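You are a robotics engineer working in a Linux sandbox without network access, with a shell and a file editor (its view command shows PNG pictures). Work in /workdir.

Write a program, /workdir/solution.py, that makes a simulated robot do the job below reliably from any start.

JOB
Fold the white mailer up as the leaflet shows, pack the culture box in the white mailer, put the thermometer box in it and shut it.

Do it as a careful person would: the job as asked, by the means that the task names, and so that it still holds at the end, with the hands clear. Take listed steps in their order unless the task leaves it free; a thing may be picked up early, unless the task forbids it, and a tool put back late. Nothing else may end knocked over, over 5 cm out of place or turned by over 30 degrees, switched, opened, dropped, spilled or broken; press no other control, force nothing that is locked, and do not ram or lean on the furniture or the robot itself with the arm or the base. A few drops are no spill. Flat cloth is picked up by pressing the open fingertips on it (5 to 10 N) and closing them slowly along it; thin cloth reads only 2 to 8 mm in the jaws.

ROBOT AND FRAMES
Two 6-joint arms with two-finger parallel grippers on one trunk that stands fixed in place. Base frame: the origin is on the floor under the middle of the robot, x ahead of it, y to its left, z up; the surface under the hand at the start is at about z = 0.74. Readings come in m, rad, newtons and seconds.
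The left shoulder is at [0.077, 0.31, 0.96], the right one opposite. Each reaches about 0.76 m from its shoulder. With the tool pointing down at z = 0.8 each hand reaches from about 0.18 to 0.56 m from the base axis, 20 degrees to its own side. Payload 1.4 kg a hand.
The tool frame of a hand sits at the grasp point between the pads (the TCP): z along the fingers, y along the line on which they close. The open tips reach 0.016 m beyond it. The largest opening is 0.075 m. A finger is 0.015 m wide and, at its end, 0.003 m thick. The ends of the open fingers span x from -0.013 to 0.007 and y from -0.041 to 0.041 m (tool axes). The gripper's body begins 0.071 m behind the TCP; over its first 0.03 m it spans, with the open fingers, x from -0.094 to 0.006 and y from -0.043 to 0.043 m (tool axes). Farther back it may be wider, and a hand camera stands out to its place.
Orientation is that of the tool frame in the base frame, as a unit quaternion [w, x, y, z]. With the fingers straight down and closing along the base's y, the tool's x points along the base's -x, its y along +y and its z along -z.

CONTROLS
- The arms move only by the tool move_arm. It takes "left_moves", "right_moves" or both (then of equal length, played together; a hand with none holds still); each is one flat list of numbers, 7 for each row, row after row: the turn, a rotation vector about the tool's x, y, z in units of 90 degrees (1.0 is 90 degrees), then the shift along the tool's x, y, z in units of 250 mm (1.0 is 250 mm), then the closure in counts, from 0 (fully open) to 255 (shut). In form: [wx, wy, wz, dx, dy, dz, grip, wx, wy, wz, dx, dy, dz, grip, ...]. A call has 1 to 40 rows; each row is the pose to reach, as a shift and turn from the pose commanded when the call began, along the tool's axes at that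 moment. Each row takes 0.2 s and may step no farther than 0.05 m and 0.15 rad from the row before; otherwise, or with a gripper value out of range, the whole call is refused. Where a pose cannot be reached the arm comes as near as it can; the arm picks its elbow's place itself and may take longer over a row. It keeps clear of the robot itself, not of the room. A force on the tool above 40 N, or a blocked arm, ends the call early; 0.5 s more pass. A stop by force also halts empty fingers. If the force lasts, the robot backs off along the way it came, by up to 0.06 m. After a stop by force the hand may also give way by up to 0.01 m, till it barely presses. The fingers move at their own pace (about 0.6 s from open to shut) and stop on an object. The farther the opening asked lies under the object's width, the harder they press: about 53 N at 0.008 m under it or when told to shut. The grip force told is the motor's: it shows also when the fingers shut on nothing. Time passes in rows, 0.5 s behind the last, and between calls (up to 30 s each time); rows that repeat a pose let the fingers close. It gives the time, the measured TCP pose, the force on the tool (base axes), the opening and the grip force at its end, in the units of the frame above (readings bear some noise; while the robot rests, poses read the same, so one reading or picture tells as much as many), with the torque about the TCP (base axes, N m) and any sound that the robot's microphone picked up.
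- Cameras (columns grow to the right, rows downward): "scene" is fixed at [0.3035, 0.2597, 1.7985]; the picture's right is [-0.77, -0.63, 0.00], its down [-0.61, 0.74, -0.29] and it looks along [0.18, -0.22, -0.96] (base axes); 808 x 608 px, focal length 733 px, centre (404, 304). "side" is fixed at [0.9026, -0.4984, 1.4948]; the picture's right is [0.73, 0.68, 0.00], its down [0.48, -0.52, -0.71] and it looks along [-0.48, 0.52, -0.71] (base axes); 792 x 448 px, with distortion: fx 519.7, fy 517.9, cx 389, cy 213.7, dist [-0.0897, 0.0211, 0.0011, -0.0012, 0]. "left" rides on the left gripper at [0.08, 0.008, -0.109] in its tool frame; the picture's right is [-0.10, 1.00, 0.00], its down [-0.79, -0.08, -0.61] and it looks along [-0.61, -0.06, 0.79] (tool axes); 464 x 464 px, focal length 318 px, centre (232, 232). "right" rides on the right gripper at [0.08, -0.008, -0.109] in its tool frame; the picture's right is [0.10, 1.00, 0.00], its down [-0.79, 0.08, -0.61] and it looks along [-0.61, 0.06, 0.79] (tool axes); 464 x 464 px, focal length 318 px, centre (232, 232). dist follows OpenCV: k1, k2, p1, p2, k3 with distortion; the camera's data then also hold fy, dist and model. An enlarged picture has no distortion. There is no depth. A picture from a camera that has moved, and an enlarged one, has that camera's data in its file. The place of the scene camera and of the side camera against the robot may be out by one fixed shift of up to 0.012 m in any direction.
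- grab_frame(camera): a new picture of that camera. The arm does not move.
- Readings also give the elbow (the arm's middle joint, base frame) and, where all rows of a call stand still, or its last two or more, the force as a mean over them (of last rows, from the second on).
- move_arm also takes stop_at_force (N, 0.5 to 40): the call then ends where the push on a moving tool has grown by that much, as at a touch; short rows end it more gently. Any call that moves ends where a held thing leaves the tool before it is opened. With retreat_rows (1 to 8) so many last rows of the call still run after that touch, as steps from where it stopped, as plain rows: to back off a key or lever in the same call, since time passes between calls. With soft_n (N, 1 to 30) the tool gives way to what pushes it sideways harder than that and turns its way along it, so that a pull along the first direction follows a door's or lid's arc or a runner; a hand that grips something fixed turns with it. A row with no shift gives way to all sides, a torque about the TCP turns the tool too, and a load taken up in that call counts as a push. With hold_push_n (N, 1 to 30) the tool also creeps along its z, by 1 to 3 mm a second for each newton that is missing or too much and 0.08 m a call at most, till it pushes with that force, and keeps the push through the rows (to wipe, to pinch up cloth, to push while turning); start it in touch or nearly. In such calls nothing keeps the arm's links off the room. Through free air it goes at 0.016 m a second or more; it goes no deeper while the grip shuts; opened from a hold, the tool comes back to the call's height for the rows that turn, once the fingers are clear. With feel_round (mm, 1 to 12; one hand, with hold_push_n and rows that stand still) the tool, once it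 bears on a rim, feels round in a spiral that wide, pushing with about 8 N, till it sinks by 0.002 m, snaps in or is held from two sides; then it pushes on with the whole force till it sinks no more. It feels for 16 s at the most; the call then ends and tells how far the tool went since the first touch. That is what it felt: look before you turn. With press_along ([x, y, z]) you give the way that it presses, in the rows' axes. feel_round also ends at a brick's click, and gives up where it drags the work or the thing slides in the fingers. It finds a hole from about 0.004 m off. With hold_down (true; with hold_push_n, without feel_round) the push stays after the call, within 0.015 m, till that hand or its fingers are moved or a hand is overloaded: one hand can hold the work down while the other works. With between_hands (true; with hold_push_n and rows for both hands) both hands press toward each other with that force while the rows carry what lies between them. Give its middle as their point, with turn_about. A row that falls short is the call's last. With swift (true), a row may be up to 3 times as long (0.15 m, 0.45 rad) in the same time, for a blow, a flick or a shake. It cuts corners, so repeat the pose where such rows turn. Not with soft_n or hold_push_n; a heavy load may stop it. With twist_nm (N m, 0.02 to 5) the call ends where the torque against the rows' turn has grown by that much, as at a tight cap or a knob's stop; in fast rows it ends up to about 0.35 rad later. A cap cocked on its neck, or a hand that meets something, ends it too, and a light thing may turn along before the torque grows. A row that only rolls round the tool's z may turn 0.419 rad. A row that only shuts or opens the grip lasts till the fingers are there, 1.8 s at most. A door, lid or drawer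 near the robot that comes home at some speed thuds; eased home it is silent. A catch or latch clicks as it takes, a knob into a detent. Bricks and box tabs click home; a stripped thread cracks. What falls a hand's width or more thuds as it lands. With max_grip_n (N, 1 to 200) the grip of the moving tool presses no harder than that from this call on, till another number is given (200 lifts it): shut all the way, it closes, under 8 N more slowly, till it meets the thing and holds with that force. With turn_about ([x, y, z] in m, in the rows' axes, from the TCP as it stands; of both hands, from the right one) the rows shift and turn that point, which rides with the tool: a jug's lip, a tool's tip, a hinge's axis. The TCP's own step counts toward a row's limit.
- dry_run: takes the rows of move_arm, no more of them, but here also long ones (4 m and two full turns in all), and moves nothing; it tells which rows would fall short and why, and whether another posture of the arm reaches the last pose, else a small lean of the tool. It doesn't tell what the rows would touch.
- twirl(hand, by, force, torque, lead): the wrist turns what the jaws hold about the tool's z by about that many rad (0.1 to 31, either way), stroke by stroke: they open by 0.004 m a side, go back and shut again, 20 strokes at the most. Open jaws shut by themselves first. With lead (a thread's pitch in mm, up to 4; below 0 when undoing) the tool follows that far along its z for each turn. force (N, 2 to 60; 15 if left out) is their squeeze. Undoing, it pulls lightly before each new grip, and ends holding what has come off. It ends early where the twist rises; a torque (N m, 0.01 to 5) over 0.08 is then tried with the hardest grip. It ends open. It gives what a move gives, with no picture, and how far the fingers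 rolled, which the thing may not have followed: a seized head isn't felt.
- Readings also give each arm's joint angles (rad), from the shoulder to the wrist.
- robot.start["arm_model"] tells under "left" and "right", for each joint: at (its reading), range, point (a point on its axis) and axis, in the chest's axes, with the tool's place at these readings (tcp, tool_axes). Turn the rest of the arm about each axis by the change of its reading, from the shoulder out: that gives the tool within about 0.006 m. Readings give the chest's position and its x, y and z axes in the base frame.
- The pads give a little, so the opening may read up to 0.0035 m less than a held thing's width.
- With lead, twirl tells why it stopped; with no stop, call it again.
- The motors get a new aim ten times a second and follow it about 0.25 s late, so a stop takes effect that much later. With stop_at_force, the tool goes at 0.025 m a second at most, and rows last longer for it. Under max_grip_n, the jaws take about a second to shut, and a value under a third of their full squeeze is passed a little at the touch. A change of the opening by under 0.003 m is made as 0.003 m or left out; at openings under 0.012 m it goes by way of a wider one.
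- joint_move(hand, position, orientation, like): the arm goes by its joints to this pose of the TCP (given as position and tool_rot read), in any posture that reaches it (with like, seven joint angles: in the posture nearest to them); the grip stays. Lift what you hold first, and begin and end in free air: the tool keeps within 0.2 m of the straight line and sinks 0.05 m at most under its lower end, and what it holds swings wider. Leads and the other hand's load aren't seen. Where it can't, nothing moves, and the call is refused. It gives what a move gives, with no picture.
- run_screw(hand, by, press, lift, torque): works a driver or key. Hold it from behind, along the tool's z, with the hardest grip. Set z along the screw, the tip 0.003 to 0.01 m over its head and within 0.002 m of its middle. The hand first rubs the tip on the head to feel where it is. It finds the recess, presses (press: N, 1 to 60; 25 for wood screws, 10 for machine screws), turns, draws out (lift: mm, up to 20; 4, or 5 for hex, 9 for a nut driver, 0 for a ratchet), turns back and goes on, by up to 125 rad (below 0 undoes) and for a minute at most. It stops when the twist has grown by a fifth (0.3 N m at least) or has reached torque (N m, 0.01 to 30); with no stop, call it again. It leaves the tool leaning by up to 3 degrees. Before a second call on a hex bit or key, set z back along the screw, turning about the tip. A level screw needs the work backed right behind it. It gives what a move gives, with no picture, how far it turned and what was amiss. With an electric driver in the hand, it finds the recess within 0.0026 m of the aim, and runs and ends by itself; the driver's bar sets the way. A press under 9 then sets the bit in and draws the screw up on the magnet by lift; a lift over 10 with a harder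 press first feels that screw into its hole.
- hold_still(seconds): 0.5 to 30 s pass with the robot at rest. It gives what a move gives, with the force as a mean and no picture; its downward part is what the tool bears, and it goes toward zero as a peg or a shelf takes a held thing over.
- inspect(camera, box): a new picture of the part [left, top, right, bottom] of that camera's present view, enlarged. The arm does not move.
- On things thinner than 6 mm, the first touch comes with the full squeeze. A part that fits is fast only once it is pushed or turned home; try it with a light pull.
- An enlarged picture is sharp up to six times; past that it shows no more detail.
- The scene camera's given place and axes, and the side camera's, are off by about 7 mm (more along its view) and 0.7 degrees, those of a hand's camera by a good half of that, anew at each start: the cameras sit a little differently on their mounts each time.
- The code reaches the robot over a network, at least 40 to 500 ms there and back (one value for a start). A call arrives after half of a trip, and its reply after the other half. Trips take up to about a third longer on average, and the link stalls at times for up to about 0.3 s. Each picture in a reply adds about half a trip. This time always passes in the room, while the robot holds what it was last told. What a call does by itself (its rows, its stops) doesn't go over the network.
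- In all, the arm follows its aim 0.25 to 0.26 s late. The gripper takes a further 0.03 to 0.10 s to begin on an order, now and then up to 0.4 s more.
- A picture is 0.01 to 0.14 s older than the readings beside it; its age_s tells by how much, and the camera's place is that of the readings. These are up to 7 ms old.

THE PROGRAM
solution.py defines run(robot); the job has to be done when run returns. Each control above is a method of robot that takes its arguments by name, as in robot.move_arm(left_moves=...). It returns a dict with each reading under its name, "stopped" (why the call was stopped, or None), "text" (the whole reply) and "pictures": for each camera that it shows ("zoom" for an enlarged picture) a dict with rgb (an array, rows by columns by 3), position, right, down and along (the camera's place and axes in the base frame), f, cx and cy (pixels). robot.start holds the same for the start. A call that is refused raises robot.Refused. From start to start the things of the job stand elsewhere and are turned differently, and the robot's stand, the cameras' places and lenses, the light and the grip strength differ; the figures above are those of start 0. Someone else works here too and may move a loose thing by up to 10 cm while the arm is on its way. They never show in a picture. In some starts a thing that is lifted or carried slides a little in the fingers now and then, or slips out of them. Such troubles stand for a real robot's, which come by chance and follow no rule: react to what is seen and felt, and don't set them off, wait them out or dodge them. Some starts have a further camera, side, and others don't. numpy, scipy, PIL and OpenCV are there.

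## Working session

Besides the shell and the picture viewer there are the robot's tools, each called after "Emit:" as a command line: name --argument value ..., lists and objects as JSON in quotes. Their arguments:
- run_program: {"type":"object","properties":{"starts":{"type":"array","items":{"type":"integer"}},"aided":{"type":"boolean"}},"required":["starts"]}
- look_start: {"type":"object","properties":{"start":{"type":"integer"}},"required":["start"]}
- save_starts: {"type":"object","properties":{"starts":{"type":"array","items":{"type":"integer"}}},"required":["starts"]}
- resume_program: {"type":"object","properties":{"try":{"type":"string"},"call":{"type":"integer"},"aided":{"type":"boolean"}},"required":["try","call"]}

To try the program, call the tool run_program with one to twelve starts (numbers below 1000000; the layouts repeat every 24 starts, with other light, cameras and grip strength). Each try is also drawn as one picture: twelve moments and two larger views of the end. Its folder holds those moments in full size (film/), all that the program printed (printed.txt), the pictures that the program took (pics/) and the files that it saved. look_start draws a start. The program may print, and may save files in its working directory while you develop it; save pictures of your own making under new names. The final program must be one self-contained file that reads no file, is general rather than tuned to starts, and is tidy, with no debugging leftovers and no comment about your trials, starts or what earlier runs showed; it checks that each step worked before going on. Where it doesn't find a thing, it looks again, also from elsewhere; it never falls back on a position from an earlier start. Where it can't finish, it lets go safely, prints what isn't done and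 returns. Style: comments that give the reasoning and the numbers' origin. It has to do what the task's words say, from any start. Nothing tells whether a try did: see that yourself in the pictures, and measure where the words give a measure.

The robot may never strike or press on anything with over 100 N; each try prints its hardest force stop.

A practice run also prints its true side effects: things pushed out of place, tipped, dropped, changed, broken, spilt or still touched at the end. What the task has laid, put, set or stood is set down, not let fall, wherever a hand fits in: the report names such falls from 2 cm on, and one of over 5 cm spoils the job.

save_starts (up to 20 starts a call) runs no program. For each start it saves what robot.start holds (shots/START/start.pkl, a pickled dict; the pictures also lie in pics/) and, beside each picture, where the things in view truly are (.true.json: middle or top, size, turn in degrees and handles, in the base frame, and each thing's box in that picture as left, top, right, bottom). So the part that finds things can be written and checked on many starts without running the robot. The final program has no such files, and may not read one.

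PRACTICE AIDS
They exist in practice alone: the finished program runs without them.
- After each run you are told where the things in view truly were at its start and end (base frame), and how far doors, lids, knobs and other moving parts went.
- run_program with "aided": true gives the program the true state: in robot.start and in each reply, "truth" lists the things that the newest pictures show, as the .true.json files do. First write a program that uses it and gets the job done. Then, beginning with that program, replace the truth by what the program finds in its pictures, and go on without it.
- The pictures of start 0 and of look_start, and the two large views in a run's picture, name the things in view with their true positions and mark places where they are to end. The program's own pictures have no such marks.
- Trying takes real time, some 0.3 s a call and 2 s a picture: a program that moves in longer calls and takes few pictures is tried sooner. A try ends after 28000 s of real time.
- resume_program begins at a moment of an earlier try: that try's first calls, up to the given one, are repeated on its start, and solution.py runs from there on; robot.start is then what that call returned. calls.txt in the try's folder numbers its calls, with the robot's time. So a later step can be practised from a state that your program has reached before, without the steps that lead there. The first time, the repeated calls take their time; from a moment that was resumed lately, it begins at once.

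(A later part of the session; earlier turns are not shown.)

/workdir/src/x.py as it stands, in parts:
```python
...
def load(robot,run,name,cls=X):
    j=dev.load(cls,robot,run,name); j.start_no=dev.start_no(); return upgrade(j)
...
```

```bash
cd /workdir && cat src/i_plan.py src/j_pack.py src/k_push.py
```

```text
from h_lid import *

# ------------------------------------------------ pushing the blank into place
# The flat blank cannot be gripped, and a finger pressed on it slips; so it is pushed by its edges.
# It slides slowly, so a push f at r from its centroid moves it along f and turns it by r x f / RHO^2.
# Poses on the table are complex numbers here: a place and a heading of length 1.
CENTROID, RHO = 0.07j, 0.17
TRAVELS = np.array([3, 6, 10, 15, 22, 32, 45, 62, 82, 105, 130, 160, 195]) / 1000
# A fingertip is about 5 mm in radius, and is set down this far off the edge.
TIP_RADIUS, RUN_UP = 0.005, 0.012
SHOULDERS = {hand: 0.06 + 0.3j * SIDE[hand] for hand in HANDS}


def flat(pts):
    return pts[..., 0] + 1j * pts[..., 1]


def on_table(z):
    return np.stack([np.real(z), np.imag(z), np.full(np.shape(z), TABLE)], -1)


def make_pushes():
    """All pushes, in the frame of the blank before them: where the fingertip is set down and, for
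    each of TRAVELS, the blank's place and heading, and the tip's place and way."""
    # Straight pieces of the outline with room for a finger: (x, y in mm, outward normal in degrees).
    edges = [(28, -124.7, -90), (75, -124.7, -90), (118, -121.5, -87), (157.9, -92, 0), (190, -58, -87), (220, -56.6, -87),
             (238, -32.4, 0), (234.9, 0, 0), (238, 32.4, 0), (220, 56.6, 87), (190, 58, 87), (157.9, 92, 0),
             (139, 166.5, -32), (146.5, 199, 0), (125, 226.8, 70), (87.6, 266, 0), (45, 302, 90)]
    edges += [(-x, y, 180 - a) for x, y, a in edges]
    # Friction on the edge holds up to 26 degrees off its normal; half of that is left for errors.
    x, y, a, slant = np.array([(*edge, slant) for edge in edges for slant in (-13, 0, 13)]).T[..., None]
    normal = np.exp(1j * np.radians(a))
    touch, force = (x + 1j * y) / 1000, -normal * np.exp(1j * np.radians(slant))
    spin = (np.conj(touch - CENTROID) * force).imag / RHO ** 2 + 1e-6
    way = force + 1j * spin * (touch - CENTROID)
    heading = np.exp(1j * spin * TRAVELS / np.abs(way))
    place = (CENTROID + 1j * force / spin) * (1 - heading)
    tip = touch + TIP_RADIUS * normal
    return tip + RUN_UP * normal, place, heading, place + heading * tip, heading * way / np.abs(way)


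PUSH_START, PUSH_PLACE, PUSH_HEADING, PUSH_TIP, PUSH_WAY = make_pushes()
SPARSE_RIM = flat(blank_outline(0.045)[0])
SPARSE_RIM = SPARSE_RIM[(np.abs(SPARSE_RIM.real) > 0.135) | (np.abs(SPARSE_RIM.imag - 0.06) > 0.16)]


def in_place(place, heading, goal, slack=1.0):
    """Whether the blank lies where the folds have room: 7 mm along x, 12 mm across, 3 degrees."""
    off = place - goal
    return (np.abs(off.real) < 0.007 * slack) & (np.abs(off.imag) < 0.012 * slack) & (np.abs(np.angle(1j * heading)) < 0.052 * slack)


def plan_pushes(table, room, place, heading, goal, width=120):
    """Beam search for the fewest pushes that bring the blank to goal with its lid straight ahead.
    room is the map of distances to obstacles. Each push is (hand, number, travel's number, place, heading)."""
    def clearance(places, headings):
        rim = places[..., None] + headings[..., None] * SPARSE_RIM
        # The robot's stand begins behind x = 0.08.
        return np.minimum(table.read(room, on_table(rim)), rim.real - 0.08).min(-1)

    wanted = min(0.025, *clearance(np.array([place, goal]), np.array([heading, -1j]))) - 0.003
    places, headings, plans, nearest = np.array([place]), np.array([heading]), [[]], (np.inf, [])
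    for _ in range(7):
        p, h = places[:, None, None], headings[:, None, None]
        tips, ways = p + h * np.concatenate([PUSH_START, PUSH_TIP], 1), h * np.concatenate([PUSH_WAY[:, :1], PUSH_WAY], 1)
        pts = on_table(tips)
        free = (table.read(table.inset, pts) > 0.015) & (table.read(room, pts) > 0.04) & (tips.real > 0.21)
        radii = []
        for shoulder in SHOULDERS.values():
            # Far out the fingers have to slant outwards; pushed that way, their tip would dig in.
            r = np.abs(tips - shoulder)
            outwards = (ways * np.conj(tips - shoulder)).real / r
            radii.append(np.maximum.accumulate(np.where((r > 0.19) & (r < np.where(outwards > 0.3, 0.47, 0.57)), r, np.inf), 2))
        free = np.logical_and.accumulate(free & np.isfinite(np.min(radii, 0)), 2)[..., 1:]
        after, turned = p + h * PUSH_PLACE, h * PUSH_HEADING
        free[free] = (clearance(after[free], turned[free]) > wanted) & (
            table.read(table.inset, on_table(after[free] + turned[free] * CENTROID)) > 0.07)
        found = np.argwhere(np.logical_and.accumulate(free, 2))
        if not len(found):
            break
        after, turned = after[tuple(found.T)], turned[tuple(found.T)]
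        off, angle = after - goal + CENTROID * (turned + 1j), np.angle(1j * turned)
        distance = np.hypot(np.abs(off), 1.3 * RHO * angle)
        # Of poses that are much alike only the best goes on, so that detours get their turn.
        grain = 2.0 ** np.round(np.log2(0.004 + distance / 8))
        cells = np.round(np.c_[off.real, off.imag, RHO * angle] / grain[:, None]) @ [1, 1e3, 1e6] + grain
        order = np.argsort(distance)
        order = order[np.sort(np.unique(cells[order], return_index=True)[1])[:width]]
        plans = [plans[i] + [(HANDS[int(radii[1][i, k, j + 1] < radii[0][i, k, j + 1])], k, j, places[i], headings[i])]
                 for i, k, j in found[order]]
        places, headings = after[order], turned[order]
        done = np.flatnonzero(in_place(places, headings, goal, 0.7))
        if len(done):
            return plans[done[0]]
        nearest = min(nearest, (distance.min() + 0.003 * len(plans[0]), plans[0]), key=lambda c: c[0])
    return nearest[1]
from i_plan import *

# ---------------------------------------------------------------- the boxes
# In the mailer the hand has to lean this far towards its camera, for the fingers' backs to clear the walls.
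LEAN = np.radians(25)
# Where a box is gripped, from its middle (m). The long one is held near its end, where
# the fingers come down beside the culture box and not on it.
GRIP_AT = {CULTURE: 0.0, THERMOMETER: 0.03}
# The boxes are light cartons; this holds them and leaves no dent.
BOX_GRIP = 12


def grip_on(name):
    """The tool's pose in the frame of a box: camera towards its +x, fingertips 8 mm above its underside."""
    r = frame(-np.sin(LEAN) * EX - np.cos(LEAN) * EZ, EX)
    return pose(r, [GRIP_AT[name], 0, 0.008 - SIZES[name][2] / 2] - TIP_Z * r[:, 2])


def heading_of(t):
    return np.arctan2(t[1, 0], t[0, 0])


class Packer(Closer):
    """Finds the two boxes, moves them about, and packs them."""

    def __init__(self, robot):
        super().__init__(robot)
        self.boxes, self.packed = {}, []

    def panels(self):
        return np.array(list(panel_poses(self.base, self.angles).values()))

    def spot(self, name, pic, camera):
        """Note where a picture shows a box, if it shows over half of its outline."""
        t, length, share = seek_box(tinted(pic, name, self.white[camera]), name, self.panels())
        found = share > 0.8 and length > 1.1 * SIZES[name][:2].sum() and 0.1 < t[0, 3] < 0.85 and abs(t[1, 3]) < 0.7
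        self.trace_box(name, pic, camera, t, length, share)
        if found:
            self.boxes[name] = t
        return found

    def hand_for(self, name):
        return "left" if self.boxes[name][1, 3] > self.base[1, 3] else "right"

    def find_box(self, name, first):
        """Look for a box from above, with the hand named first and then the other, and with the scene camera."""
        for hand in (first, OTHER[first]):
            for x, y in ((0.28, 0.33), (0.42, 0.36), (0.26, 0.47), (0.3, 0.17)):
                if self.spot(name, self.overview(hand, x, y), hand):
                    return
            self.park(hand)
            if self.spot(name, self.scene_picture(), "scene"):
                return
        raise Trouble("the %s is not to be seen" % name)

    def in_mailer(self, name):
        return np.all(np.abs(apply(inv(self.base), self.boxes[name][:3, 3])[:2]) < (SIDE_X, FRONT_Y))

    def carried(self, name, hand, start, end):
        """The best way for a box from one pose on the table to another, held just clear of the
        table and turning either way round: the arm's least margin on it, and the box's poses."""
        ways, change = [], wrap(heading_of(end) - heading_of(start))
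        for angle in (change, change - np.sign(change) * 2 * np.pi):
            n = int(max(abs(angle) / 0.25, apart(start, end)[0] / 0.05)) + 1
            way = [pose(turn(EZ, s * angle) @ start[:3, :3], start[:3, 3] + s * (end - start)[:3, 3] + 0.012 * EZ)
                   for s in np.linspace(0, 1, n + 1)]
            margins = [self.arms[hand].motor_angles(t @ grip_on(name))[1] for t in [start, end] + way]
            ways.append((min(0.25, *margins) - 0.01 * abs(angle), way))
        return max(ways, key=lambda way: way[0])

    def best_grip(self, name, hand, end):
        """Of the two ways to take a box, the one that gets it to end best: the margin, and the box's pose for it."""
        options = []
        for flip in (0, np.pi):
            t = slid(self.boxes[name], [flip, 0, 0])
            # The camera stands out 0.17 m from the fingertips and has to clear the folded mailer.
            x, y, _ = apply(inv(self.base) @ t, [GRIP_AT[name] + 0.17, 0, 0])
            fouls = self.degrees("front") > 40 and abs(x) < 0.17 and -0.09 < y < 0.11
            options.append((self.carried(name, hand, t, end)[0] - fouls, t))
        return max(options, key=lambda option: option[0])

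    def steepest(self, hand, point, roll):
        """The shut fingers with their lowest corner at point, as upright as the arm reaches with ease."""
        for pitch in range(0, 71, 2):
            t = aimed(hand, point, pitch, 0, roll)
            if self.arms[hand].motor_angles(t)[1] > 0.13:
                break
        return Aim(t, 0).shifted((point[2] - apply(t, hand_parts(0)[0])[:, 2].min()) * EZ)

    def draw_nearer(self, name, hand):
        """Pull a box that lies too far out for a grip towards the shoulder, with a fingertip behind it."""
        t = self.boxes[name]
        inwards = on_table(SHOULDERS[hand]) - t[:3, 3]
        axis = int(abs(inwards @ t[:3, 1]) > 0.7 * abs(inwards @ t[:3, 0]))
        way = t[:3, axis] * np.sign(inwards @ t[:3, axis])
        behind = on_table(flat(t[:3, 3])) - way * (SIZES[name][axis] / 2 + 0.026) + 0.006 * EZ
        aims = [self.steepest(hand, behind + s * way, 0) for s in np.linspace(0, 0.11, 4)]
        self.follow(0, **{hand: self.flight(hand, aims[0].shifted(0.06 * EZ))})
        self.arrive(hand, aims[0])
        self.go(hand, *aims[1:], step=0.008)
        self.go(hand, aims[-1].shifted(0.06 * EZ - 0.01 * way), step=0.02, rest=0)

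    def pick(self, name, hand, end):
        """Grip a box so that it can be carried to end. Returns its pose as it was gripped."""
        arm, width = self.arms[hand], SIZES[name][1]
        for _ in range(6):
            margin, t = self.best_grip(name, hand, end)
            if margin < 0.03:
                self.draw_nearer(name, hand)
                self.find_box(name, hand)
                continue
            aim = Aim(t @ grip_on(name), min(OPEN, width + 0.026))
            self.follow(4, **{hand: self.flight(hand, aim.shifted(0.06 * EZ))})
            # The box may have been moved since it was seen.
            if not self.spot(name, self.hand_picture(hand), hand):
                self.go(hand, aim.shifted(0.12 * EZ), step=0.02, rest=0)
                self.find_box(name, hand)
                continue
            seen = min((slid(self.boxes[name], [flip, 0, 0]) for flip in (0, np.pi)), key=lambda s: apart(s, t)[1])
            if apart(seen, t)[0] > 0.015 or apart(seen, t)[1] > 0.15:
                continue
            aim = Aim(seen @ grip_on(name), aim.gap)
            self.arrive(hand, aim.shifted(0.02 * EZ))
            self.arrive(hand, aim, step=0.007)
            need(arm.miss()[2] > -0.005, "a finger has come down on the %s" % name)
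            arm.grip_limit = BOX_GRIP
            self.go(hand, Aim(aim.t, 0), rest=6)
            self.rep(hand, "gripped")
            need(abs(1.044 * arm.opening - width) < 0.006 or self.fake, "the %s is not between the fingers" % name)
            arm.carrying = True
            return seen
        raise Trouble("the %s cannot be gripped where it lies" % name)

    def held_pose(self, name, hand, held):
        """Where a box truly sits in the tool's frame, as it may have slid; held is where it was last."""
        tool = self.arms[hand].true_pose()
        pic = self.hand_picture(hand)
        t, length, share = fit_box([tinted(pic, name, self.white[hand])], name, tool @ held, self.panels(), HELD)
        self.trace_box(name, pic, "held", t, length, share, tool @ held)
        need(abs(1.044 * self.arms[hand].opening - SIZES[name][1]) < 0.008, "the %s has slipped out" % name)
        return inv(tool) @ t if share > 0.75 and length > 0.06 else held

    def box_aim(self, name, t, held, tipped=0.0):
        """The aim that puts a box at t, or tipped to the mailer's front by some degrees with its lowest
        corner at that height. If it has tilted in the fingers, the hand follows by 8 degrees at most."""
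        tilt = rotvec((grip_on(name) @ held)[:3, :3])[1]
        box = about(t[:3, 3], self.base[:3, 0], np.radians(tipped)) @ t @ pose(turn(EY, tilt - np.clip(tilt, -0.14, 0.14)))
        box[2, 3] += corners_of(name, t)[:, 2].min() - corners_of(name, box)[:, 2].min()
        return Aim(box @ inv(held), 0)

    def carry(self, name, hand, end):
        """Take a box to a pose just above end. Returns where it sits in the tool's frame."""
        start = self.pick(name, hand, end)
        way = self.carried(name, hand, start, end)[1]
        self.go(hand, Aim(way[0] @ grip_on(name), 0), step=0.005, rest=2)
        held = self.held_pose(name, hand, inv(grip_on(name)))
        self.go(hand, *(self.box_aim(name, t, held) for t in way), step=0.016, rest=2)
        return self.held_pose(name, hand, held)

    def set_down(self, name, hand, aim, room):
        """Lower a box till it stands, and open by room (m) on each side."""
        arm = self.arms[hand]
        self.go(hand, aim, aim.pushing(-2 * EZ), step=0.008, rest=2)
        self.rep(hand, "set down")
        need(arm.miss()[2] > -0.012, "the %s has come down on something" % name)
        arm.carrying = False
        self.go(hand, Aim(aim.t, arm.opening + 2 * room), rest=2)
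        arm.grip_limit = 200

    def move_box(self, name, end):
        """Put a box elsewhere on the table."""
        hand = self.hand_for(name)
        self.set_down(name, hand, self.box_aim(name, end, self.carry(name, hand, end)), 0.01)
        self.go(hand, self.arms[hand].goal.shifted(0.06 * EZ), step=0.016, rest=0)
        self.find_box(name, hand)
        self.park(hand)

    def berth(self, name, side, x, y, z, base=None):
        """A box's pose in the mailer's frame, from its underside's middle (mm), for the hand of this side."""
        place = np.array([side * x, y, z]) / 1000 + SIZES[name][2] / 2 * EZ
        return (self.base if base is None else base) @ pose(turn(EZ, (1 - side) * np.pi / 2), place)

    def beside(self, name, side, z=0, base=None):
        """Where a box is brought before it is lifted over the side wall."""
        return self.berth(name, side, 135 + 500 * SIZES[name][0], -12, z, base)

    def pack(self, name):
        """The culture box goes to the back of the floor and the thermometer box before it."""
        hand = self.hand_for(name)
        side, arm = SIDE_OF[hand], self.arms[hand]
        held = self.carry(name, hand, self.beside(name, side))
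        # The way down, as (x, y, z in mm, degrees tipped); the side wall is 67 mm high. The farther back a
        # box goes, the more the hand has to lean to the front, to keep its wrist off the upright lid.
        if name == CULTURE:
            way = [(30, -5, 80, 8), (30, 17, 26, 20), (30, 24, 3, 22)]
        else:
            y = np.clip(1000 * apply(inv(self.base), corners_of(CULTURE, self.boxes[CULTURE]))[:, 1].min() - 20, -26, -16)
            way = [(0, -20, 80, 2), (0, y - 4, 26, 3), (0, y - 4, 16, 3), (0, y, 3, 4)]

        def aims():
            return [self.box_aim(name, self.berth(name, side, *key[:3]), held, key[3]) for key in way]

        self.go(hand, self.box_aim(name, self.beside(name, side, 80), held), aims()[0], step=0.016, rest=0)
        self.arrive(hand, aims()[1])
        held = self.held_pose(name, hand, held)
        self.go(hand, *aims()[1:-1], step=0.008, rest=0)
        self.set_down(name, hand, aims()[-1], 0.004)
        self.go(hand, self.backed(arm.goal, 75), step=0.012, rest=0)
        self.travel(side, self.aside(side, arm.goal), self.ready(side))

    def look_for(self, name):
        """Find a box again: in the mailer first, and else on the table. Notes whether it is packed."""
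        hand = self.hand_for(name)
        side = SIDE_OF[hand]
        self.travel(side, self.at(side, (70, -25, 130), (22, 30, -90), 75))
        self.go(hand, self.arms[hand].goal, rest=2)
        if not self.spot(name, self.hand_picture(hand), hand):
            self.find_box(name, hand)
        for side in HAND_AT:
            self.travel(side, self.ready(side))
        if self.in_mailer(name):
            self.packed.append(name)
from j_pack import *


class Arranger(Packer):
    """Lays the work out: the blank square before the robot with its lid away from it, the boxes beside it."""

    def __init__(self, robot):
        super().__init__(robot)
        self.table = self.goal = None

    def map_table(self):
        views = [(self.scene_picture(), self.white["scene"])]
        for hand, name in zip(HANDS, SIZES):
            views.append((self.overview(hand), self.white[hand]))
            if not self.spot(name, views[-1][0], hand):
                self.find_box(name, hand)
            self.park(*HANDS)
        self.table = Table(views, panel_corners(self.base, {}) + [corners_of(*box) for box in self.boxes.items()])
        # Both arms reach all folds with the floor's middle between x = 0.335 and 0.39. The tuck ends
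        # 0.302 m beyond it, short of the leaflet; a finger needs the table 0.06 m before it.
        self.goal = np.clip(max(min(0.385, self.table.far - 0.32), self.table.near + 0.06), 0.335, 0.39)

    def laid_out(self, slack=1.0):
        return in_place(flat(self.base[:3, 3]), flat(self.base[:3, 0]), self.goal, slack)

    def pushes(self, boxes):
        """Pushes that keep clear of the leaflet and of these boxes."""
        room = self.table.distances(1 - self.table.drawn([corners_of(name, self.boxes[name]) for name in boxes]))
        return plan_pushes(self.table, np.minimum(room, self.table.room), flat(self.base[:3, 3]), flat(self.base[:3, 0]), self.goal)

    def clear_boxes(self):
        """Move each box aside that the blank or the hands would meet, or that could not be packed from where it is."""
        swept = [self.goal - 1j * SPARSE_RIM]
        for _, k, j, place, heading in [] if self.laid_out() else self.pushes([]):
            swept.append((place + heading * (PUSH_PLACE[k, :j + 1, None] + PUSH_HEADING[k, :j + 1, None] * SPARSE_RIM)).ravel())
        swept = np.concatenate(swept)
        folded = pose(turn(EZ, -np.pi / 2), on_table(self.goal))

        def suits(name, hand, t, margin):
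            rim = flat(apply(t, box_corners(np.linspace(-0.5, 0.5, 5), (-0.5, 0.5), (0,)) * SIZES[name]))
            # The hands come down to the boxes' height 0.28 m to the side, and 0.36 m at the side flaps.
            clear = np.abs(rim.imag) > np.where(np.abs(rim.real - self.goal) < 0.07, 0.375, 0.3)
            return (clear.all() and np.abs(rim[:, None] - swept).min() > 0.045
                    and self.table.read(self.table.inset, on_table(rim)).min() > margin / 5
                    and max(self.carried(name, hand, slid(t, [flip, 0, 0]), self.beside(name, SIDE_OF[hand], 0, folded))[0]
                            for flip in (0, np.pi)) > margin)

        for name, box in self.boxes.items():
            hand = self.hand_for(name)
            if suits(name, hand, box, 0.07):
                continue
            # The camera is to face the robot there, more or less.
            spots = [pose(turn(EZ, np.pi + SIDE[hand] * yaw), [x, y * SIDE[hand], box[2, 3]])
                     for x in np.arange(0.26, 0.53, 0.02) for y in np.arange(0.34, 0.52, 0.02) for yaw in (-0.5, 0, 0.5)]
            spots.sort(key=lambda t: apart(t, box)[0] - 0.5 * abs(t[1, 3]))
            spot = next((t for t in spots if suits(name, hand, t, 0.15)), None)
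            if spot is not None:
                self.move_box(name, spot)

    def push_blank(self):
        """Plan the pushes anew and make the first of them."""
        plan = self.pushes(self.boxes)
        need(plan, "there is no room to push the blank")
        hand, k, j, place, heading = plan[0]
        arm = self.arms[hand]
        tips = place + heading * np.r_[PUSH_START[k], PUSH_TIP[k, :j + 1]]
        # Slanted, the fingertip lies lower with its broad side across the slant.
        roll = 90 if np.abs(tips - SHOULDERS[hand]).max() > 0.43 and tips.real.min() > 0.28 else 0
        aims = [self.steepest(hand, on_table(tip), roll) for tip in tips]
        self.follow(0, **{hand: self.flight(hand, aims[0].shifted(0.05 * EZ))})
        self.arrive(hand, aims[0].shifted(0.008 * EZ), step=0.016)
        # The edge is 3 mm high, so the tip slides on the table, with 3 N; its friction is allowed for.
        self.go(hand, aims[0], aims[0].pushing(-3 * EZ))
        self.rep(hand, "down")
        path, drag = through(aims[0], aims[1:], 0.01), 1.5
        ways = [unit(b.tip() - a.tip()) for a, b in zip([aims[0]] + path, path)]
        steps = list(zip(path, ways))
        for part in [steps[i:i + 6] for i in range(0, len(steps), 6)] + [steps[-1:]] * 2:
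            if len(part) > 1 or arm.goal.t is not part[0][0].t or arm.miss() @ part[0][1] > 0.002:
                self.follow(**{hand: [aim.pushing(drag * way - 3 * EZ) for aim, way in part]})
                drag = np.clip(drag + 0.7 * arm.shortfall() @ part[-1][1], 0, 4)
                self.rep(hand, "slid %.1f" % drag)
        self.resume(hand)
        self.go(hand, arm.goal.shifted(0.05 * EZ - 0.008 * ways[-1]), step=0.02, rest=0)
        self.park(hand)
        self.expected = (place + heading * PUSH_PLACE[k, j], heading * PUSH_HEADING[k, j], len(plan), hand, k, TRAVELS[j])
```

```bash
cd /workdir && cat src/l_job.py src/x.py src/dev.py src/clear.py
```

```text
from k_push import *


class Job(Arranger):
    def let_go(self):
        """After a mishap: stop pushing, open, and draw both hands back from the work."""
        for hand in sorted(HANDS, key=lambda hand: np.linalg.norm(self.arms[hand].goal.push)):
            arm = self.arms[hand]
            self.resume(hand)
            aim = Aim(arm.goal.t, min(OPEN, arm.opening + 0.02))
            arm.carrying, arm.grip_limit = False, 200
            try:
                self.go(hand, aim)
                if lowest(aim.t) < TABLE + 0.13:
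                    self.leave(SIDE_OF[hand], 70)
            except Trouble:
                self.take_over(hand)

    def step(self, what, done, work, check, tries=3):
        """Work and check till a step is done."""
        for _ in range(tries):
            if done():
                return
            try:
                work()
            except Trouble as trouble:
                print("%s: %s" % (what, trouble))
                self.let_go()
            check()
        need(done(), "%s did not come right in %d tries" % (what, tries))

    def lay_out(self):
        self.map_table()
        self.clear_boxes()
        self.step("laying the blank out", self.laid_out, self.push_blank, self.find_blank, 16)
        for side in HAND_AT:
            self.travel(side, self.ready(side))
        self.look()

    def fold_walls(self):
        def ears(ear):
            return [((ear, side), -60, 20) for side in HAND_AT]

        self.step("raising the front wall", lambda: self.degrees("front") > 76, self.raise_front,
                  lambda: self.look(("front", 0, 110), *ears("front ear")))
        self.step("raising the back wall", lambda: self.degrees("back") > 72, self.raise_back,
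                  lambda: self.look(("back", 0, 110), ("lid", -20, 40), (("wing", 1), 0, 45), *ears("back ear")))

    def fold_in_ears(self, side):
        self.step("folding the ears in", lambda: not self.loose_ears(side), lambda: self.fold_ears(side),
                  lambda: self.look((("front ear", side), -50, 110), (("back ear", side), -50, 110)))

    def fold_sides(self):
        for side in HAND_AT:
            self.fold_in_ears(side)
        for side in HAND_AT:
            if self.degrees("back") < 81:
                self.step("standing the back wall up", lambda: self.degrees("back") > 78, self.right_back, self.look)
            self.step("folding a side wall", lambda: self.latched(side), lambda: self.fold_side(side),
                      lambda: self.look_at_side(side))

    def pack_boxes(self):
        for name in (CULTURE, THERMOMETER):
            self.step("packing the " + name, lambda: name in self.packed, lambda: self.pack(name),
                      lambda: (self.look_for(name), self.look()), 4)

    def close(self):
        self.step("folding the tuck", lambda: self.degrees("tuck") > 50, self.fold_tuck, lambda: self.look(("tuck", 0, 100)))
        for side in HAND_AT:
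            self.step("folding a wing", lambda: self.degrees("wing", side) > 84, lambda: self.fold_wing(side),
                      lambda: self.look((("wing", side), 0, 120)))
        self.step("shutting the lid", lambda: self.degrees("lid") > 84, self.shut_lid, lambda: self.look(("lid", 30, 92)))
"""experiment helpers (M frame in mm)"""
from l_job import *
import dev, clear, sys, pickle
def short(k): return k if isinstance(k,str) else {'front ear':'fe','back ear':'be'}.get(k[0],k[0][0])+'RL'[k[1]<0]
D=np.radians
NAME={'front':'front wall','back':'back wall','lid':'lid','tuck':'tuck flap'}
for s_,w_ in ((1,'right'),(-1,'left')):
    NAME.update({('outer',s_):w_+' outer wall',('top',s_):w_+' wall top',('inner',s_):w_+' inner wall',('front ear',s_):w_+' front ear',('back ear',s_):w_+' back ear',('wing',s_):w_+' lid wing'})
def caller():
    f=sys._getframe(2)
    while f.f_code.co_name in('follow','go','arrive','travel','sweep'): f=f.f_back
    return f.f_code.co_name+str(f.f_lineno)
class Dev:
    cams=('scene',); quiet=False; fake=False; clicks=0; low=[]
    def trace_calibration(j,hand,views,misfit): print(hand,len(views),'views',round(misfit,2))
    def where(j,h,y=None): a=j.arms[h]; return apply(inv(j.base)@a.true_pose(),[0,a.goal.y if y is None else y,TIP_Z])*1000
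    def rep(j,h,label,y=None): j.fake or j.quiet or print(label,h[0],j.where(h,y),'miss',j.where(h,y)-apply(inv(j.base),j.arms[h].goal.tip())*1000,'F',j.base[:3,:3].T@np.array(j.reply[h+'_force']),'w',round(j.reply[h+'_gripper_width']*1000,1),j.reply[h+'_grip_force'])
    def snap(j,label,cams=('side',),**k): dev.snap(j,label,cams=cams,**k)
    def refind(j):
        pic=j.scene_picture(apply(j.base,RIM),40); j.base,s=place_blank(pic,j.base,(40,30,20,12,6,3,3)); print('base',j.base[:2,3]*1000,np.degrees(np.arctan2(j.base[1,0],j.base[0,0])).round(1),round(s,2))
    watch=(); verbose=False
    def trace(j,h,axes):
        if j.fake or not j.watch or not j.verbose: return
        a=j.arms[h]; print('   ',j.ang(*j.watch),'push',axes.T@a.goal.push,'miss',1000*axes.T@(apply(a.true_pose(),[0,a.goal.y,TIP_Z])-a.goal.tip()),'F',-axes.T@j.reply[h+'_force'])
    def true_angles(j):
        T=dev.truth(j); return {k:D(T[n]['now']) for k,n in NAME.items() if n in T and 'now' in T[n]}
    def pictures(j): j._pics=super().pictures(); return j._pics
    def look(j,*searches,label=None,**kw):
        label=label or sys._getframe(1).f_code.co_name+str(sys._getframe(1).f_lineno)
        if j.fake: return j.flush(label)
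        b0,A0,G0=j.base,dict(j.angles),dict(j.give); T={}
        try: shape=super().look(*searches,**kw)
        finally:
            pics=j._pics; del j._pics
            for r in j.robot.recent[-3:]: T.update({t['name'].replace('white mailer','').strip():t for t in r.get('truth') or []})
            TA={k:D(T[n]['now']) for k,n in NAME.items() if n in T and 'now' in T[n]}
            j.robot.npic+=1; pickle.dump((label,[dev.pack(p) for p in pics],b0,A0,G0,searches,kw,TA),open(f'look_{j.robot.npic:03d}.pkl','wb'))
            ims=[cv2.resize(p.rgb[...,::-1],(int(464*p.rgb.shape[1]/p.rgb.shape[0]),464),interpolation=cv2.INTER_AREA) for p in pics]; im=np.hstack(ims); cv2.putText(im,label,(8,30),0,1,(0,255,255),2); cv2.imwrite(f'look_{j.robot.npic:03d}.jpg',im)
        d=inv(b0)@j.base
        print('look',j.robot.npic,f'| {shape.share():.2f} moved {d[0,3]*1000:.0f},{d[1,3]*1000:.0f},{np.degrees(d[1,0]):.1f}',' '.join(short(k)+f'={np.degrees(v):.0f}'+(f'({np.degrees(TA[k]):.0f}!)' if abs(TA.get(k,v)-v)>D(3) else '') for k,v in j.angles.items() if j.give[k]>.05 and abs(v-j.told.get(k,0))>D(2) or abs(TA.get(k,v)-v)>D(3)))
        j.told=dict(j.angles)
        return shape
    told={}
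    def trace_box(j,name,pic,cam,t,length,share,was=None):
        T=[x for x in j.robot.last.get('truth') or [] if x['name']==name]; im=pic.rgb[...,::-1].copy(); s=f'{name[:5]} {cam} {length*1000:.0f} {share:.2f}'
        if t is not None:
            for p in box_outline(pic,name,t,j.panels())[1]: cv2.circle(im,tuple(np.round(p).astype(int)),1,(255,0,0),-1)
            if was is not None: d=inv(was)@t; s+=f' slid {d[:3,3]*1000} tilt {np.degrees(rotvec(d[:3,:3])[1]):.0f}'
            else: s+=f' at {t[0,3]:.3f},{t[1,3]:.3f},{np.degrees(heading_of(t)):.0f} M{apply(inv(j.base),t[:3,3])[:2]*1000}'
        cv2.putText(im,s[:22],(8,30),0,.8,(0,255,255),2); j.robot.npic+=1; cv2.imwrite(f'box_{j.robot.npic:03d}.jpg',im)
        if not j.quiet or share<.85: print('  box',j.robot.npic,s)
    def spot(j,*a): return j.fake or super().spot(*a)
    def hand_picture(j,h): return None if j.fake else super().hand_picture(h)
    def held_pose(j,n,h,held): return held if j.fake else super().held_pose(n,h,held)
    def find_blank(j):
        pic=super().find_blank(); e=j.__dict__.pop('expected',None); p,h=flat(j.base[:3,3]),flat(j.base[:3,0])
        if e: print(f'  push {e[3][0]} k{e[4]} {e[5]*1000:.0f}/{e[2]} -> {p.real:.3f},{p.imag:.3f},{np.degrees(np.angle(h)):.1f} err {(p-e[0]).real*1000:.0f},{(p-e[0]).imag*1000:.0f},{np.degrees(np.angle(h/e[1])):.1f}')
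        return pic
    use_truth=True; near={}; tips=False
    def flush(j,label=''):
        print('--',label,'; '.join(f'{k[0]}={v[0]*1000:.0f}({v[1]} {v[2]} {v[3]})' for k,v in j.near.items() if j.tips or not k[1])); j.near.clear()
    def peek(j,label=''):
        if j.fake: return j.flush(label)
        j.snap(label,j.cams,r=.22)
        for h in HANDS:
            if 0<np.linalg.norm(j.arms[h].goal.push)<15: j.rep(h,'    ')
    def ang(j,*names):
        if j.fake: return ''
        T=dev.truth(j); m=T.get('')
        return ' '.join(f"{''.join(w[0] for w in n.split())}={T[n]['now'] if n in T else '?'}" for n in names)+(f" @{m['centre'][0]},{m['centre'][1]},{m['yaw']:.0f}" if m else '')
    def follow(j,rest=1,**paths):
        n=max(len(p) for p in paths.values()); worst=(9,); near={}; reach=(9,)
        for k in list(range(0,n,1 if j.fake else 3))+[n-1]:
            a={h:(paths[h][min(k,len(paths[h])-1)] if h in paths else j.arms[h].goal) for h in HANDS}
            worst=min(worst,clear.hands(j.arms['left'],a['left'].t,a['left'].gap,j.arms['right'],a['right'].t,a['right'].gap)+(k,))
            for h in paths:
                worst=min(worst,clear.trunk(j.arms[h],a[h].t,a[h].gap)+(k,)); reach=min(reach,(j.arms[h].motor_angles(a[h].t)[1],h,k))
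            if j.fake:
                A=next((x.angles for x in a.values() if hasattr(x,'angles')),j.angles)
                for h in HANDS:
                    if h in paths or A is not j.angles:
                        for name,(d,part) in [*clear.mailer(a[h].t,a[h].gap,j.base,A,True).items(),*[(n,(d,l.upper())) for n,(d,l) in clear.links(j.arms[h],a[h].t,j.base,A).items()]]:
                            key=h[0]+':'+clear.nm(name)+'*'*part.isupper()
                            if d<near.get(key,(.005,))[0]: near[key]=(d,part,k,' '.join(f'{short(c)}{np.degrees(a):.0f}' for c,a in A.items() if abs(a-j.angles.get(c,0))>.01))
        who=j.robot.n+1 if not j.fake else __import__('sys')._getframe(0).f_code.co_name and caller()
        if worst[0]<0.005: print('!! clearance',round(worst[0]*1000),worst[1:],'of',n,'call',who)
        if reach[0]<(.15 if j.fake else 0.05): print('!! reach',round(reach[0],2),reach[1:],'of',n,'call',who)
        if not j.fake: return super().follow(rest,**paths)
        for h,p in paths.items():
            for aim in p:
                w=apply(inv(j.base)@aim.t,clear.shape(round(aim.gap*1000))[0][::7]); j.low.append(w[w[:,2]<.03])
        for k,v in near.items():
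            key=(k,'tip' in v[1])
            if v[0]<j.near.get(key,(9,))[0]: j.near[key]=(v[0],v[1],who,v[3])
        j.rows+=n+rest+3
        for h,p in paths.items():
            arm=j.arms[h]; arm.goal=p[-1].towards(p[-1],0); arm.q=arm.motor_angles(arm.goal.t)[0]; arm.opening=max(arm.goal.gap,abs(arm.goal.y)/.522)
            j.reply[h+'_grip_force']=10 if .001<arm.goal.gap<.066 else 0
_through=through
def through_dev(start,aims,step=0.012):
    path=[]; last=start
    for b in aims:
        seg=_through(last,[b],step); A=getattr(last,'angles',None) or getattr(b,'angles',None); last=b
        if hasattr(b,'angles'):
            for i,x in enumerate(seg): x.angles={k:A.get(k,0)+(v-A.get(k,0))*(i+1)/len(seg) for k,v in b.angles.items()}
        path+=seg
    return path
for m_ in ('d_rig','f_moves','g_fold','h_lid','j_pack','k_push'): sys.modules[m_].through=through_dev
class X(Dev,Job): pass
def upgrade(j):
    for a in j.arms.values(): a.__dict__={**Arm(a.hand).__dict__,**a.__dict__}
    if not hasattr(j,'give'): j.give={k:LOOSE if abs(v)>.05 else FIRM for k,v in j.angles.items()}
    for k,v in dict(white={},boxes={},packed=[],table=None).items(): j.__dict__.setdefault(k,v)
    return j
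def load(robot,run,name,cls=X):
    j=dev.load(cls,robot,run,name); j.start_no=dev.start_no(); return upgrade(j)
def offline(run,name,cls=X):
    import pickle,glob
    n,d=pickle.load(open(glob.glob(f'/workdir/runs/{run}*/ck_{name}.pkl')[0],'rb')); j=cls.__new__(cls); j.__dict__.update(d); return upgrade(j)
def fake(x=.39,y=0,yaw=-90,**A):
    from plan import ang
    j=offline('022','survey'); j.fake=True; j.rows=0; j.reply={**{h+'_grip_force':0 for h in HANDS},**{h+'_force':[0,0,25] for h in HANDS}}; j.base=pose(turn(EZ,D(yaw)),[x,y,TABLE]); j.angles={**dict.fromkeys(CREASES,0.),**ang(**A)}
    j.give={k:LOOSE if abs(v)>.05 else FIRM for k,v in j.angles.items()}
    for s,h in HAND_AT.items():
        a=j.arms[h]; a.errors=Arm.MEAN.copy(); a.errors[18:]=0; a.goal=j.ready(s); a.q=a.motor_angles(a.goal.t)[0]
    return j
"""Development harness: counts calls, checkpoints, truth logging, labelled snapshots."""
import pickle, os, glob, re, numpy as np, cv2
np.set_printoptions(precision=1,suppress=True,linewidth=200)
class Proxy:
    def __init__(s,robot,n=0): s._r=robot; s.n=n; s.start=robot.start; s.Refused=robot.Refused; s.last=robot.start; s.npic=0; s.recent=[]
    def __getattr__(s,k):
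        f=getattr(s._r,k)
        def call(**a):
            s.n+=1; r=f(**a); s.last=r; s.recent=s.recent[-3:]+[r]
            if r.get('stopped'): print('call',s.n,'STOPPED',r['stopped'])
            extra=[l for l in r['text'].split('\n') if not re.match(r'(t:|stops so far|stopped in|(left|right) joints allow|(left|right)_[a-z_ ]+:|chest|taken|[\d.]+ times)',l)]
            if extra: print('call',s.n,'TEXT',extra)
            return r
        return call
def save(job,name):
    r=job.robot; d={k:v for k,v in job.__dict__.items() if k not in('robot','reply')}
    pickle.dump((r.n,d),open(f'ck_{name}.pkl','wb')); print('checkpoint',name,'call',r.n,'t',job.reply['t'])
def load(cls,robot,run,name):
    n,d=pickle.load(open(glob.glob(f'/workdir/runs/{run}*start{start_no()}/ck_{name}.pkl')[0],'rb'))
    job=cls.__new__(cls); job.__dict__.update(d); job.robot=Proxy(robot,n); job.reply=robot.start
    return job
def truth(job):
    return {t['name'].replace('white mailer','').strip():t for t in job.robot.last.get('truth',[]) or []}
def angles(job,label=''):
    T=truth(job); m=T.get('')
    print(label,'|',(m['centre'],m['yaw'],m['tilt']) if m else None,' '.join(f"{''.join(w[0] for w in n.split())+('k' if n=='tuck flap' else '')}={t['now']:.0f}" for n,t in sorted(T.items()) if 'now' in t and abs(t['now'])>0.6))
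def snap(job,label,centre=None,r=0.2,cams=('side',)):
    from c_see import Picture, apply, box_corners
    c=job.base[:3,3]+[0,0,0.04] if centre is None else np.array(centre)
    for cam in cams:
        if cam in('left','right'): im=job.robot.grab_frame(camera=cam)['pictures'][cam]['rgb']
        else:
            if cam=='side': d=pickle.load(open(f"/workdir/shots/{job.start_no}/start.pkl",'rb'))['pictures']['side']; p=Picture(d)
            else: p=job.scene
            u=p.project(c); k=r*p.f/np.linalg.norm(p.pose[:3,3]-c); h,w=p.hidden.shape
            b=[max(0,u[0]-k),max(0,u[1]-k*h/w),min(w,u[0]+k),min(h,u[1]+k*h/w)]
            im=job.robot.inspect(camera=cam,box=[int(v) for v in b])['pictures']['zoom']['rgb']
        im=im[...,::-1].copy(); cv2.putText(im,label,(8,30),0,1,(0,255,255),2)
        job.robot.npic+=1; cv2.imwrite(f'snap_{job.robot.npic:03d}.jpg',im)
    angles(job,label)
def start_no(): return int(re.search(r'start(\d+)',os.getcwd()).group(1))
def pack(p):
    import copy; q=copy.copy(p); q.rgb=cv2.imencode('.png',p.rgb)[1]; q.hidden=cv2.imencode('.png',p.hidden)[1]; q.blue=None; return q
def unpack(q):
    q.rgb=cv2.imdecode(q.rgb,-1); q.hidden=cv2.imdecode(q.hidden,-1); q.blue=cv2.GaussianBlur(q.rgb[...,2].astype(np.float32),(0,0),.7); return q
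"""dev: clearances between hands, arms, mailer panels, table (metres)"""
from d_rig import *
from scipy.spatial import ConvexHull
import functools
def _edges(p,step):
    h=ConvexHull(p); pts=[p]
    es={tuple(sorted((a,b))) for s in h.simplices for a,b in ((s[0],s[1]),(s[1],s[2]),(s[0],s[2]))}
    for a,b in es:
        n=int(np.linalg.norm(p[a]-p[b])/step)
        if n: pts.append(p[a]+(p[b]-p[a])*(np.arange(1,n+1)/(n+1))[:,None])
    return np.concatenate(pts),np.unique(h.equations.round(6),axis=0)
@functools.lru_cache(None)
def shape(mm):
    parts=hand_parts(mm/1000*1.044); out=[_edges(p,0.003 if i in(0,4) else 0.006 if i<8 else 0.012) for i,p in enumerate(parts)]
    pts=np.concatenate([o[0] for o in out]); idx=np.concatenate([[i]*len(o[0]) for i,o in enumerate(out)])
    n=max(len(o[1]) for o in out); pl=np.array([np.concatenate([o[1]]+[o[1][:1]]*(n-len(o[1]))) for o in out])
    return pts,idx,pl
PN=['f+tip','f+1','f+2','f+3','f-tip','f-1','f-2','f-3','rail','cyl','j5','stalk','cam']
def to_hand(pts,t,opening):
    pl=shape(round(opening*1000))[2]; q=apply(inv(t),pts)
    d=(q@pl.reshape(-1,4)[:,:3].T+pl.reshape(-1,4)[:,3]).reshape(len(q),*pl.shape[:2]).max(2)
    return d  # points x parts
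from scipy.optimize import nnls
LB={'fore':(2,(.10,.325),(-.04,.04),(1.25,1.318)),'j4':(3,(.29,.365),(-.04,.04),(1.245,1.318)),'j5':(3,(.35,.413),(-.035,.035),(1.175,1.252)),'grip':(4,(.295,.355),(-.03,.03),(1.13,1.245))}
def pieces(arm,t,opening):
    h=arm.hand; q=arm.motor_angles(t)[0]+arm.errors[:6]; points,axes=LINES[h]; T=arm.foot(arm.errors); F=[]
    for i in range(5): T=T@about(points[i],axes[i],q[i]-Q_REF[i]); F.append(T@pose(None,[0,.3*SIDE[h],0]))
    d={n:apply(F[v[0]],box_corners(*v[1:])) for n,v in LB.items()}
    d.update({n:apply(t,p) for n,p in zip(PN,hand_parts(opening*1.044)) if n!='j5'}); return d
def cdist(P,Q):
    M=(P[:,None]-Q[None]).reshape(-1,3); w,_=nnls(np.vstack([M.T,np.full(len(M),10.)]),[0,0,0,10.]); return np.linalg.norm(M.T@w)
def between(pa,pb,cap=0.06):
    na,nb=list(pa),list(pb); A,B=np.array([pa[n] for n in na]),np.array([pb[n] for n in nb])
    ca,cb=A.mean(1),B.mean(1); u=cb[None]-ca[:,None]; u/=np.linalg.norm(u,axis=2,keepdims=True)
    low=np.einsum('jpk,ijk->ijp',B,u).min(2)-np.einsum('ipk,ijk->ijp',A,u).max(2)
    best=(cap,'','')
    for k in np.argsort(low,None):
        i,j=divmod(k,len(nb))
        if low[i,j]-0.008>=best[0] or best[0]<=1e-5: break
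        d=cdist(A[i],B[j])-(0.008 if na[i] in LB or nb[j] in LB else 0)
        best=min(best,(d,na[i],nb[j]))
    return best
def hands(a,ta,oa,b,tb,ob): return between(pieces(a,ta,oa),pieces(b,tb,ob))
def trunk(arm,t,opening):
    """clearance to the shoulder plate (x<0.135, z .82...90) and to the own upper arm"""
    P=pieces(arm,t,opening); P.pop('fore'); h=arm.hand
    q=arm.motor_angles(t)[0]; points,axes=LINES[h]; T=about(points[0],axes[0],q[0])@about(points[1],axes[1],q[1])@pose(None,[0,.3*SIDE[h],0])
    return between(P,{'plate':box_corners((-.2,.135),(-.45,.45),(.81,.905)),'upper':apply(T,box_corners((.045,.115),(-.04,.04),(.92,1.2)))})
def _hull(o):
    return ConvexHull(o).equations
HULL={n:_hull(p[3]) for n,p in PANELS.items()}
RIMS={n:np.c_[along_outline(p[3],0.003)[0],np.full(len(along_outline(p[3],0.003)[0]),0.0015)] if n[0]!='top' else np.array([[np.sign(n[1])*.1696,y,.0015] for y in np.linspace(-.058,.058,30)]) for n,p in PANELS.items()}
def mailer(t,opening,base,angles,notips=False):
    """{panel:(distance,part)}"""
    pts,idx,_=shape(round(opening*1000)); w=apply(t,pts); out={}
    for n,P in panel_poses(base,angles).items():
        q=apply(inv(P),w); d2=(q[:,:2]@HULL[n][:,:2].T+HULL[n][:,2]).max(1); dz=np.abs(q[:,2]-0.0015)-0.0015
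        d=np.where((d2>0)&(dz>0),np.hypot(d2,dz),np.maximum(d2,dz))
        flat=P[2,2]>.999 and P[2,3]<TABLE+.001
        if notips and flat: continue
        i=d.argmin(); out[n]=(d[i],PN[idx[i]])
        if notips and d[i]<.01:
            d=to_hand(apply(P,RIMS[n]),t,opening); i,k=np.unravel_index(d.argmin(),d.shape); out[n]=min(out[n],(d[i,k],PN[k]))
    if notips:
        d=w[:,2]-TABLE+np.where(pts[:,2]>-.005,.01,0); i=d.argmin(); out['table']=(d[i],PN[idx[i]])
    return out
def nm(n): return n if isinstance(n,str) else n[0]+'+-'[n[1]<0]
def near(t,opening,base,angles,lim=0.006):
    return ' '.join(f"{nm(n)}:{d*1000:.0f}({p})" for n,(d,p) in mailer(t,opening,base,angles).items() if d<lim)

def _faces(n):
    o=PANELS[n][3]; g=np.stack(np.meshgrid(np.arange(o[:,0].min(),o[:,0].max(),.012),np.arange(o[:,1].min(),o[:,1].max(),.012)),-1).reshape(-1,2); g=g[inside(o,g)]
    return np.concatenate([RIMS[n][::2],np.c_[g,np.full(len(g),.0015)]])
FACES={n:_faces(n) for n in PANELS}
def links(arm,t,base,angles):
    """{panel:(distance,link)} for the arm's links"""
    h=arm.hand; q=arm.motor_angles(t)[0]+arm.errors[:6]; points,axes=LINES[h]; T=arm.foot(arm.errors); F=[]
    for i in range(5): T=T@about(points[i],axes[i],q[i]-Q_REF[i]); F.append(inv(T@pose(None,[0,.3*SIDE[h],0])))
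    out={}
    for n,P in panel_poses(base,angles).items():
        if n not in('lid','tuck') and n[0] not in('wing','inner'): continue
        for l,v in LB.items():
            p=apply(F[v[0]]@P,FACES[n]); B=np.array(v[1:]); e=np.maximum(B[:,0]-p,p-B[:,1])
            d=(np.linalg.norm(np.maximum(e,0),axis=1)+np.minimum(e.max(1),0)).min(); out[n]=min(out.get(n,(9,)),(d,l))
    return out
```

```bash
cd /workdir && cat runs/062*/printed.txt | cut -c1-400 | tail -30; cat /tmp/k2.py; python - <<'E'
import json,glob
for n in range(24):
    T=json.load(open(f'shots/{n}/pics/000_scene.true.json')) if glob.glob(f'shots/{n}/pics/000_scene.true.json') else None
    if T is None: print(n,glob.glob(f'shots/{n}/*'),glob.glob(f'shots/{n}/pics/*')); break
    if n==0: print(type(T), (T if isinstance(T,list) else T)[0] if isinstance(T,list) else list(T))
E
```

```text
    self.set_down(name, hand, self.box_aim(name, end, self.carry(name, hand, end)), 0.01)
                                                      ~~~~~~~~~~^^^^^^^^^^^^^^^^^
  File "/workdir/src/j_pack.py", line 157, in carry
    self.go(hand, *(self.box_aim(name, t, held) for t in way), step=0.016, rest=2)
    ~~~~~~~^^^^^^^^^^^^^^^^^^^^^^^^^^^^^^^^^^^^^^^^^^^^^^^^^^^^^^^^^^^^^^^^^^^^^^^
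  File "/workdir/src/d_rig.py", line 253, in go
    self.follow(rest, **{hand: through(self.arms[hand].goal, aims, step)})
    ~~~~~~~~~~~^^^^^^^^^^^^^^^^^^^^^^^^^^^^^^^^^^^^^^^^^^^^^^^^^^^^^^^^^^^
  File "/workdir/src/x.py", line 88, in follow
    if not j.fake: return super().follow(rest,**paths)
                          ~~~~~~~~~~~~~~^^^^^^^^^^^^^^
  File "/workdir/src/d_rig.py", line 208, in follow
    steps = self.play(list(paths), steps)
  File "/workdir/src/d_rig.py", line 236, in play
    self.take_over(hand)
    ~~~~~~~~~~~~~~^^^^^^
  File "/workdir/src/d_rig.py", line 175, in take_over
    self.note(self.robot.joint_move(hand=hand, position=t[:3, 3].tolist(), orientation=[w, x, y, z],
              ~~~~~~~~~~~~~~~~~~~~~^^^^^^^^^^^^^^^^^^^^^^^^^^^^^^^^^^^^^^^^^^^^^^^^^^^^^^^^^^^^^^^^^
                                    like=np.insert(arm.q, 2, 0).tolist()))
                                    ^^^^^^^^^^^^^^^^^^^^^^^^^^^^^^^^^^^^^
  File "/workdir/src/dev.py", line 9, in call
    s.n+=1; r=f(**a); s.last=r; s.recent=s.recent[-3:]+[r]
              ~^^^^^
           ~~~~~~~~~~~~^^
Refused: it found no way there; nothing moved
import sys; sys.path.insert(0,'/workdir/src'); sys.path.insert(0,'/workdir')
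from plan import *
for x in (.335,.40):
  for name,p,yaw in ((CULTURE,(.4,.42),10),(THERMOMETER,(.45,-.36),70)):
    j=fake(x,f=90,b=88,fe=90,be=90,o=90,t=80,i=99,wR=19); j.tips=True
    j.boxes[name]=pose(turn(EZ,D(yaw)),[*p,TABLE+.009])
    j.boxes.setdefault(CULTURE,j.berth(CULTURE,-1,30,29,3)); _f=j.follow
    def follow(rest=1,**paths):
        _f(rest,**paths)
        for h in paths:
            if j.arms[h].carrying or j.arms[h].grip_limit==BOX_GRIP: j.arms[h].opening=SIZES[name][1]/1.044
    j.follow=follow
    j.pack(name); j.flush(name); j.look_for(name); j.flush('look'); print(j.rows)
<class 'dict'> ['time_s', 'things']
```

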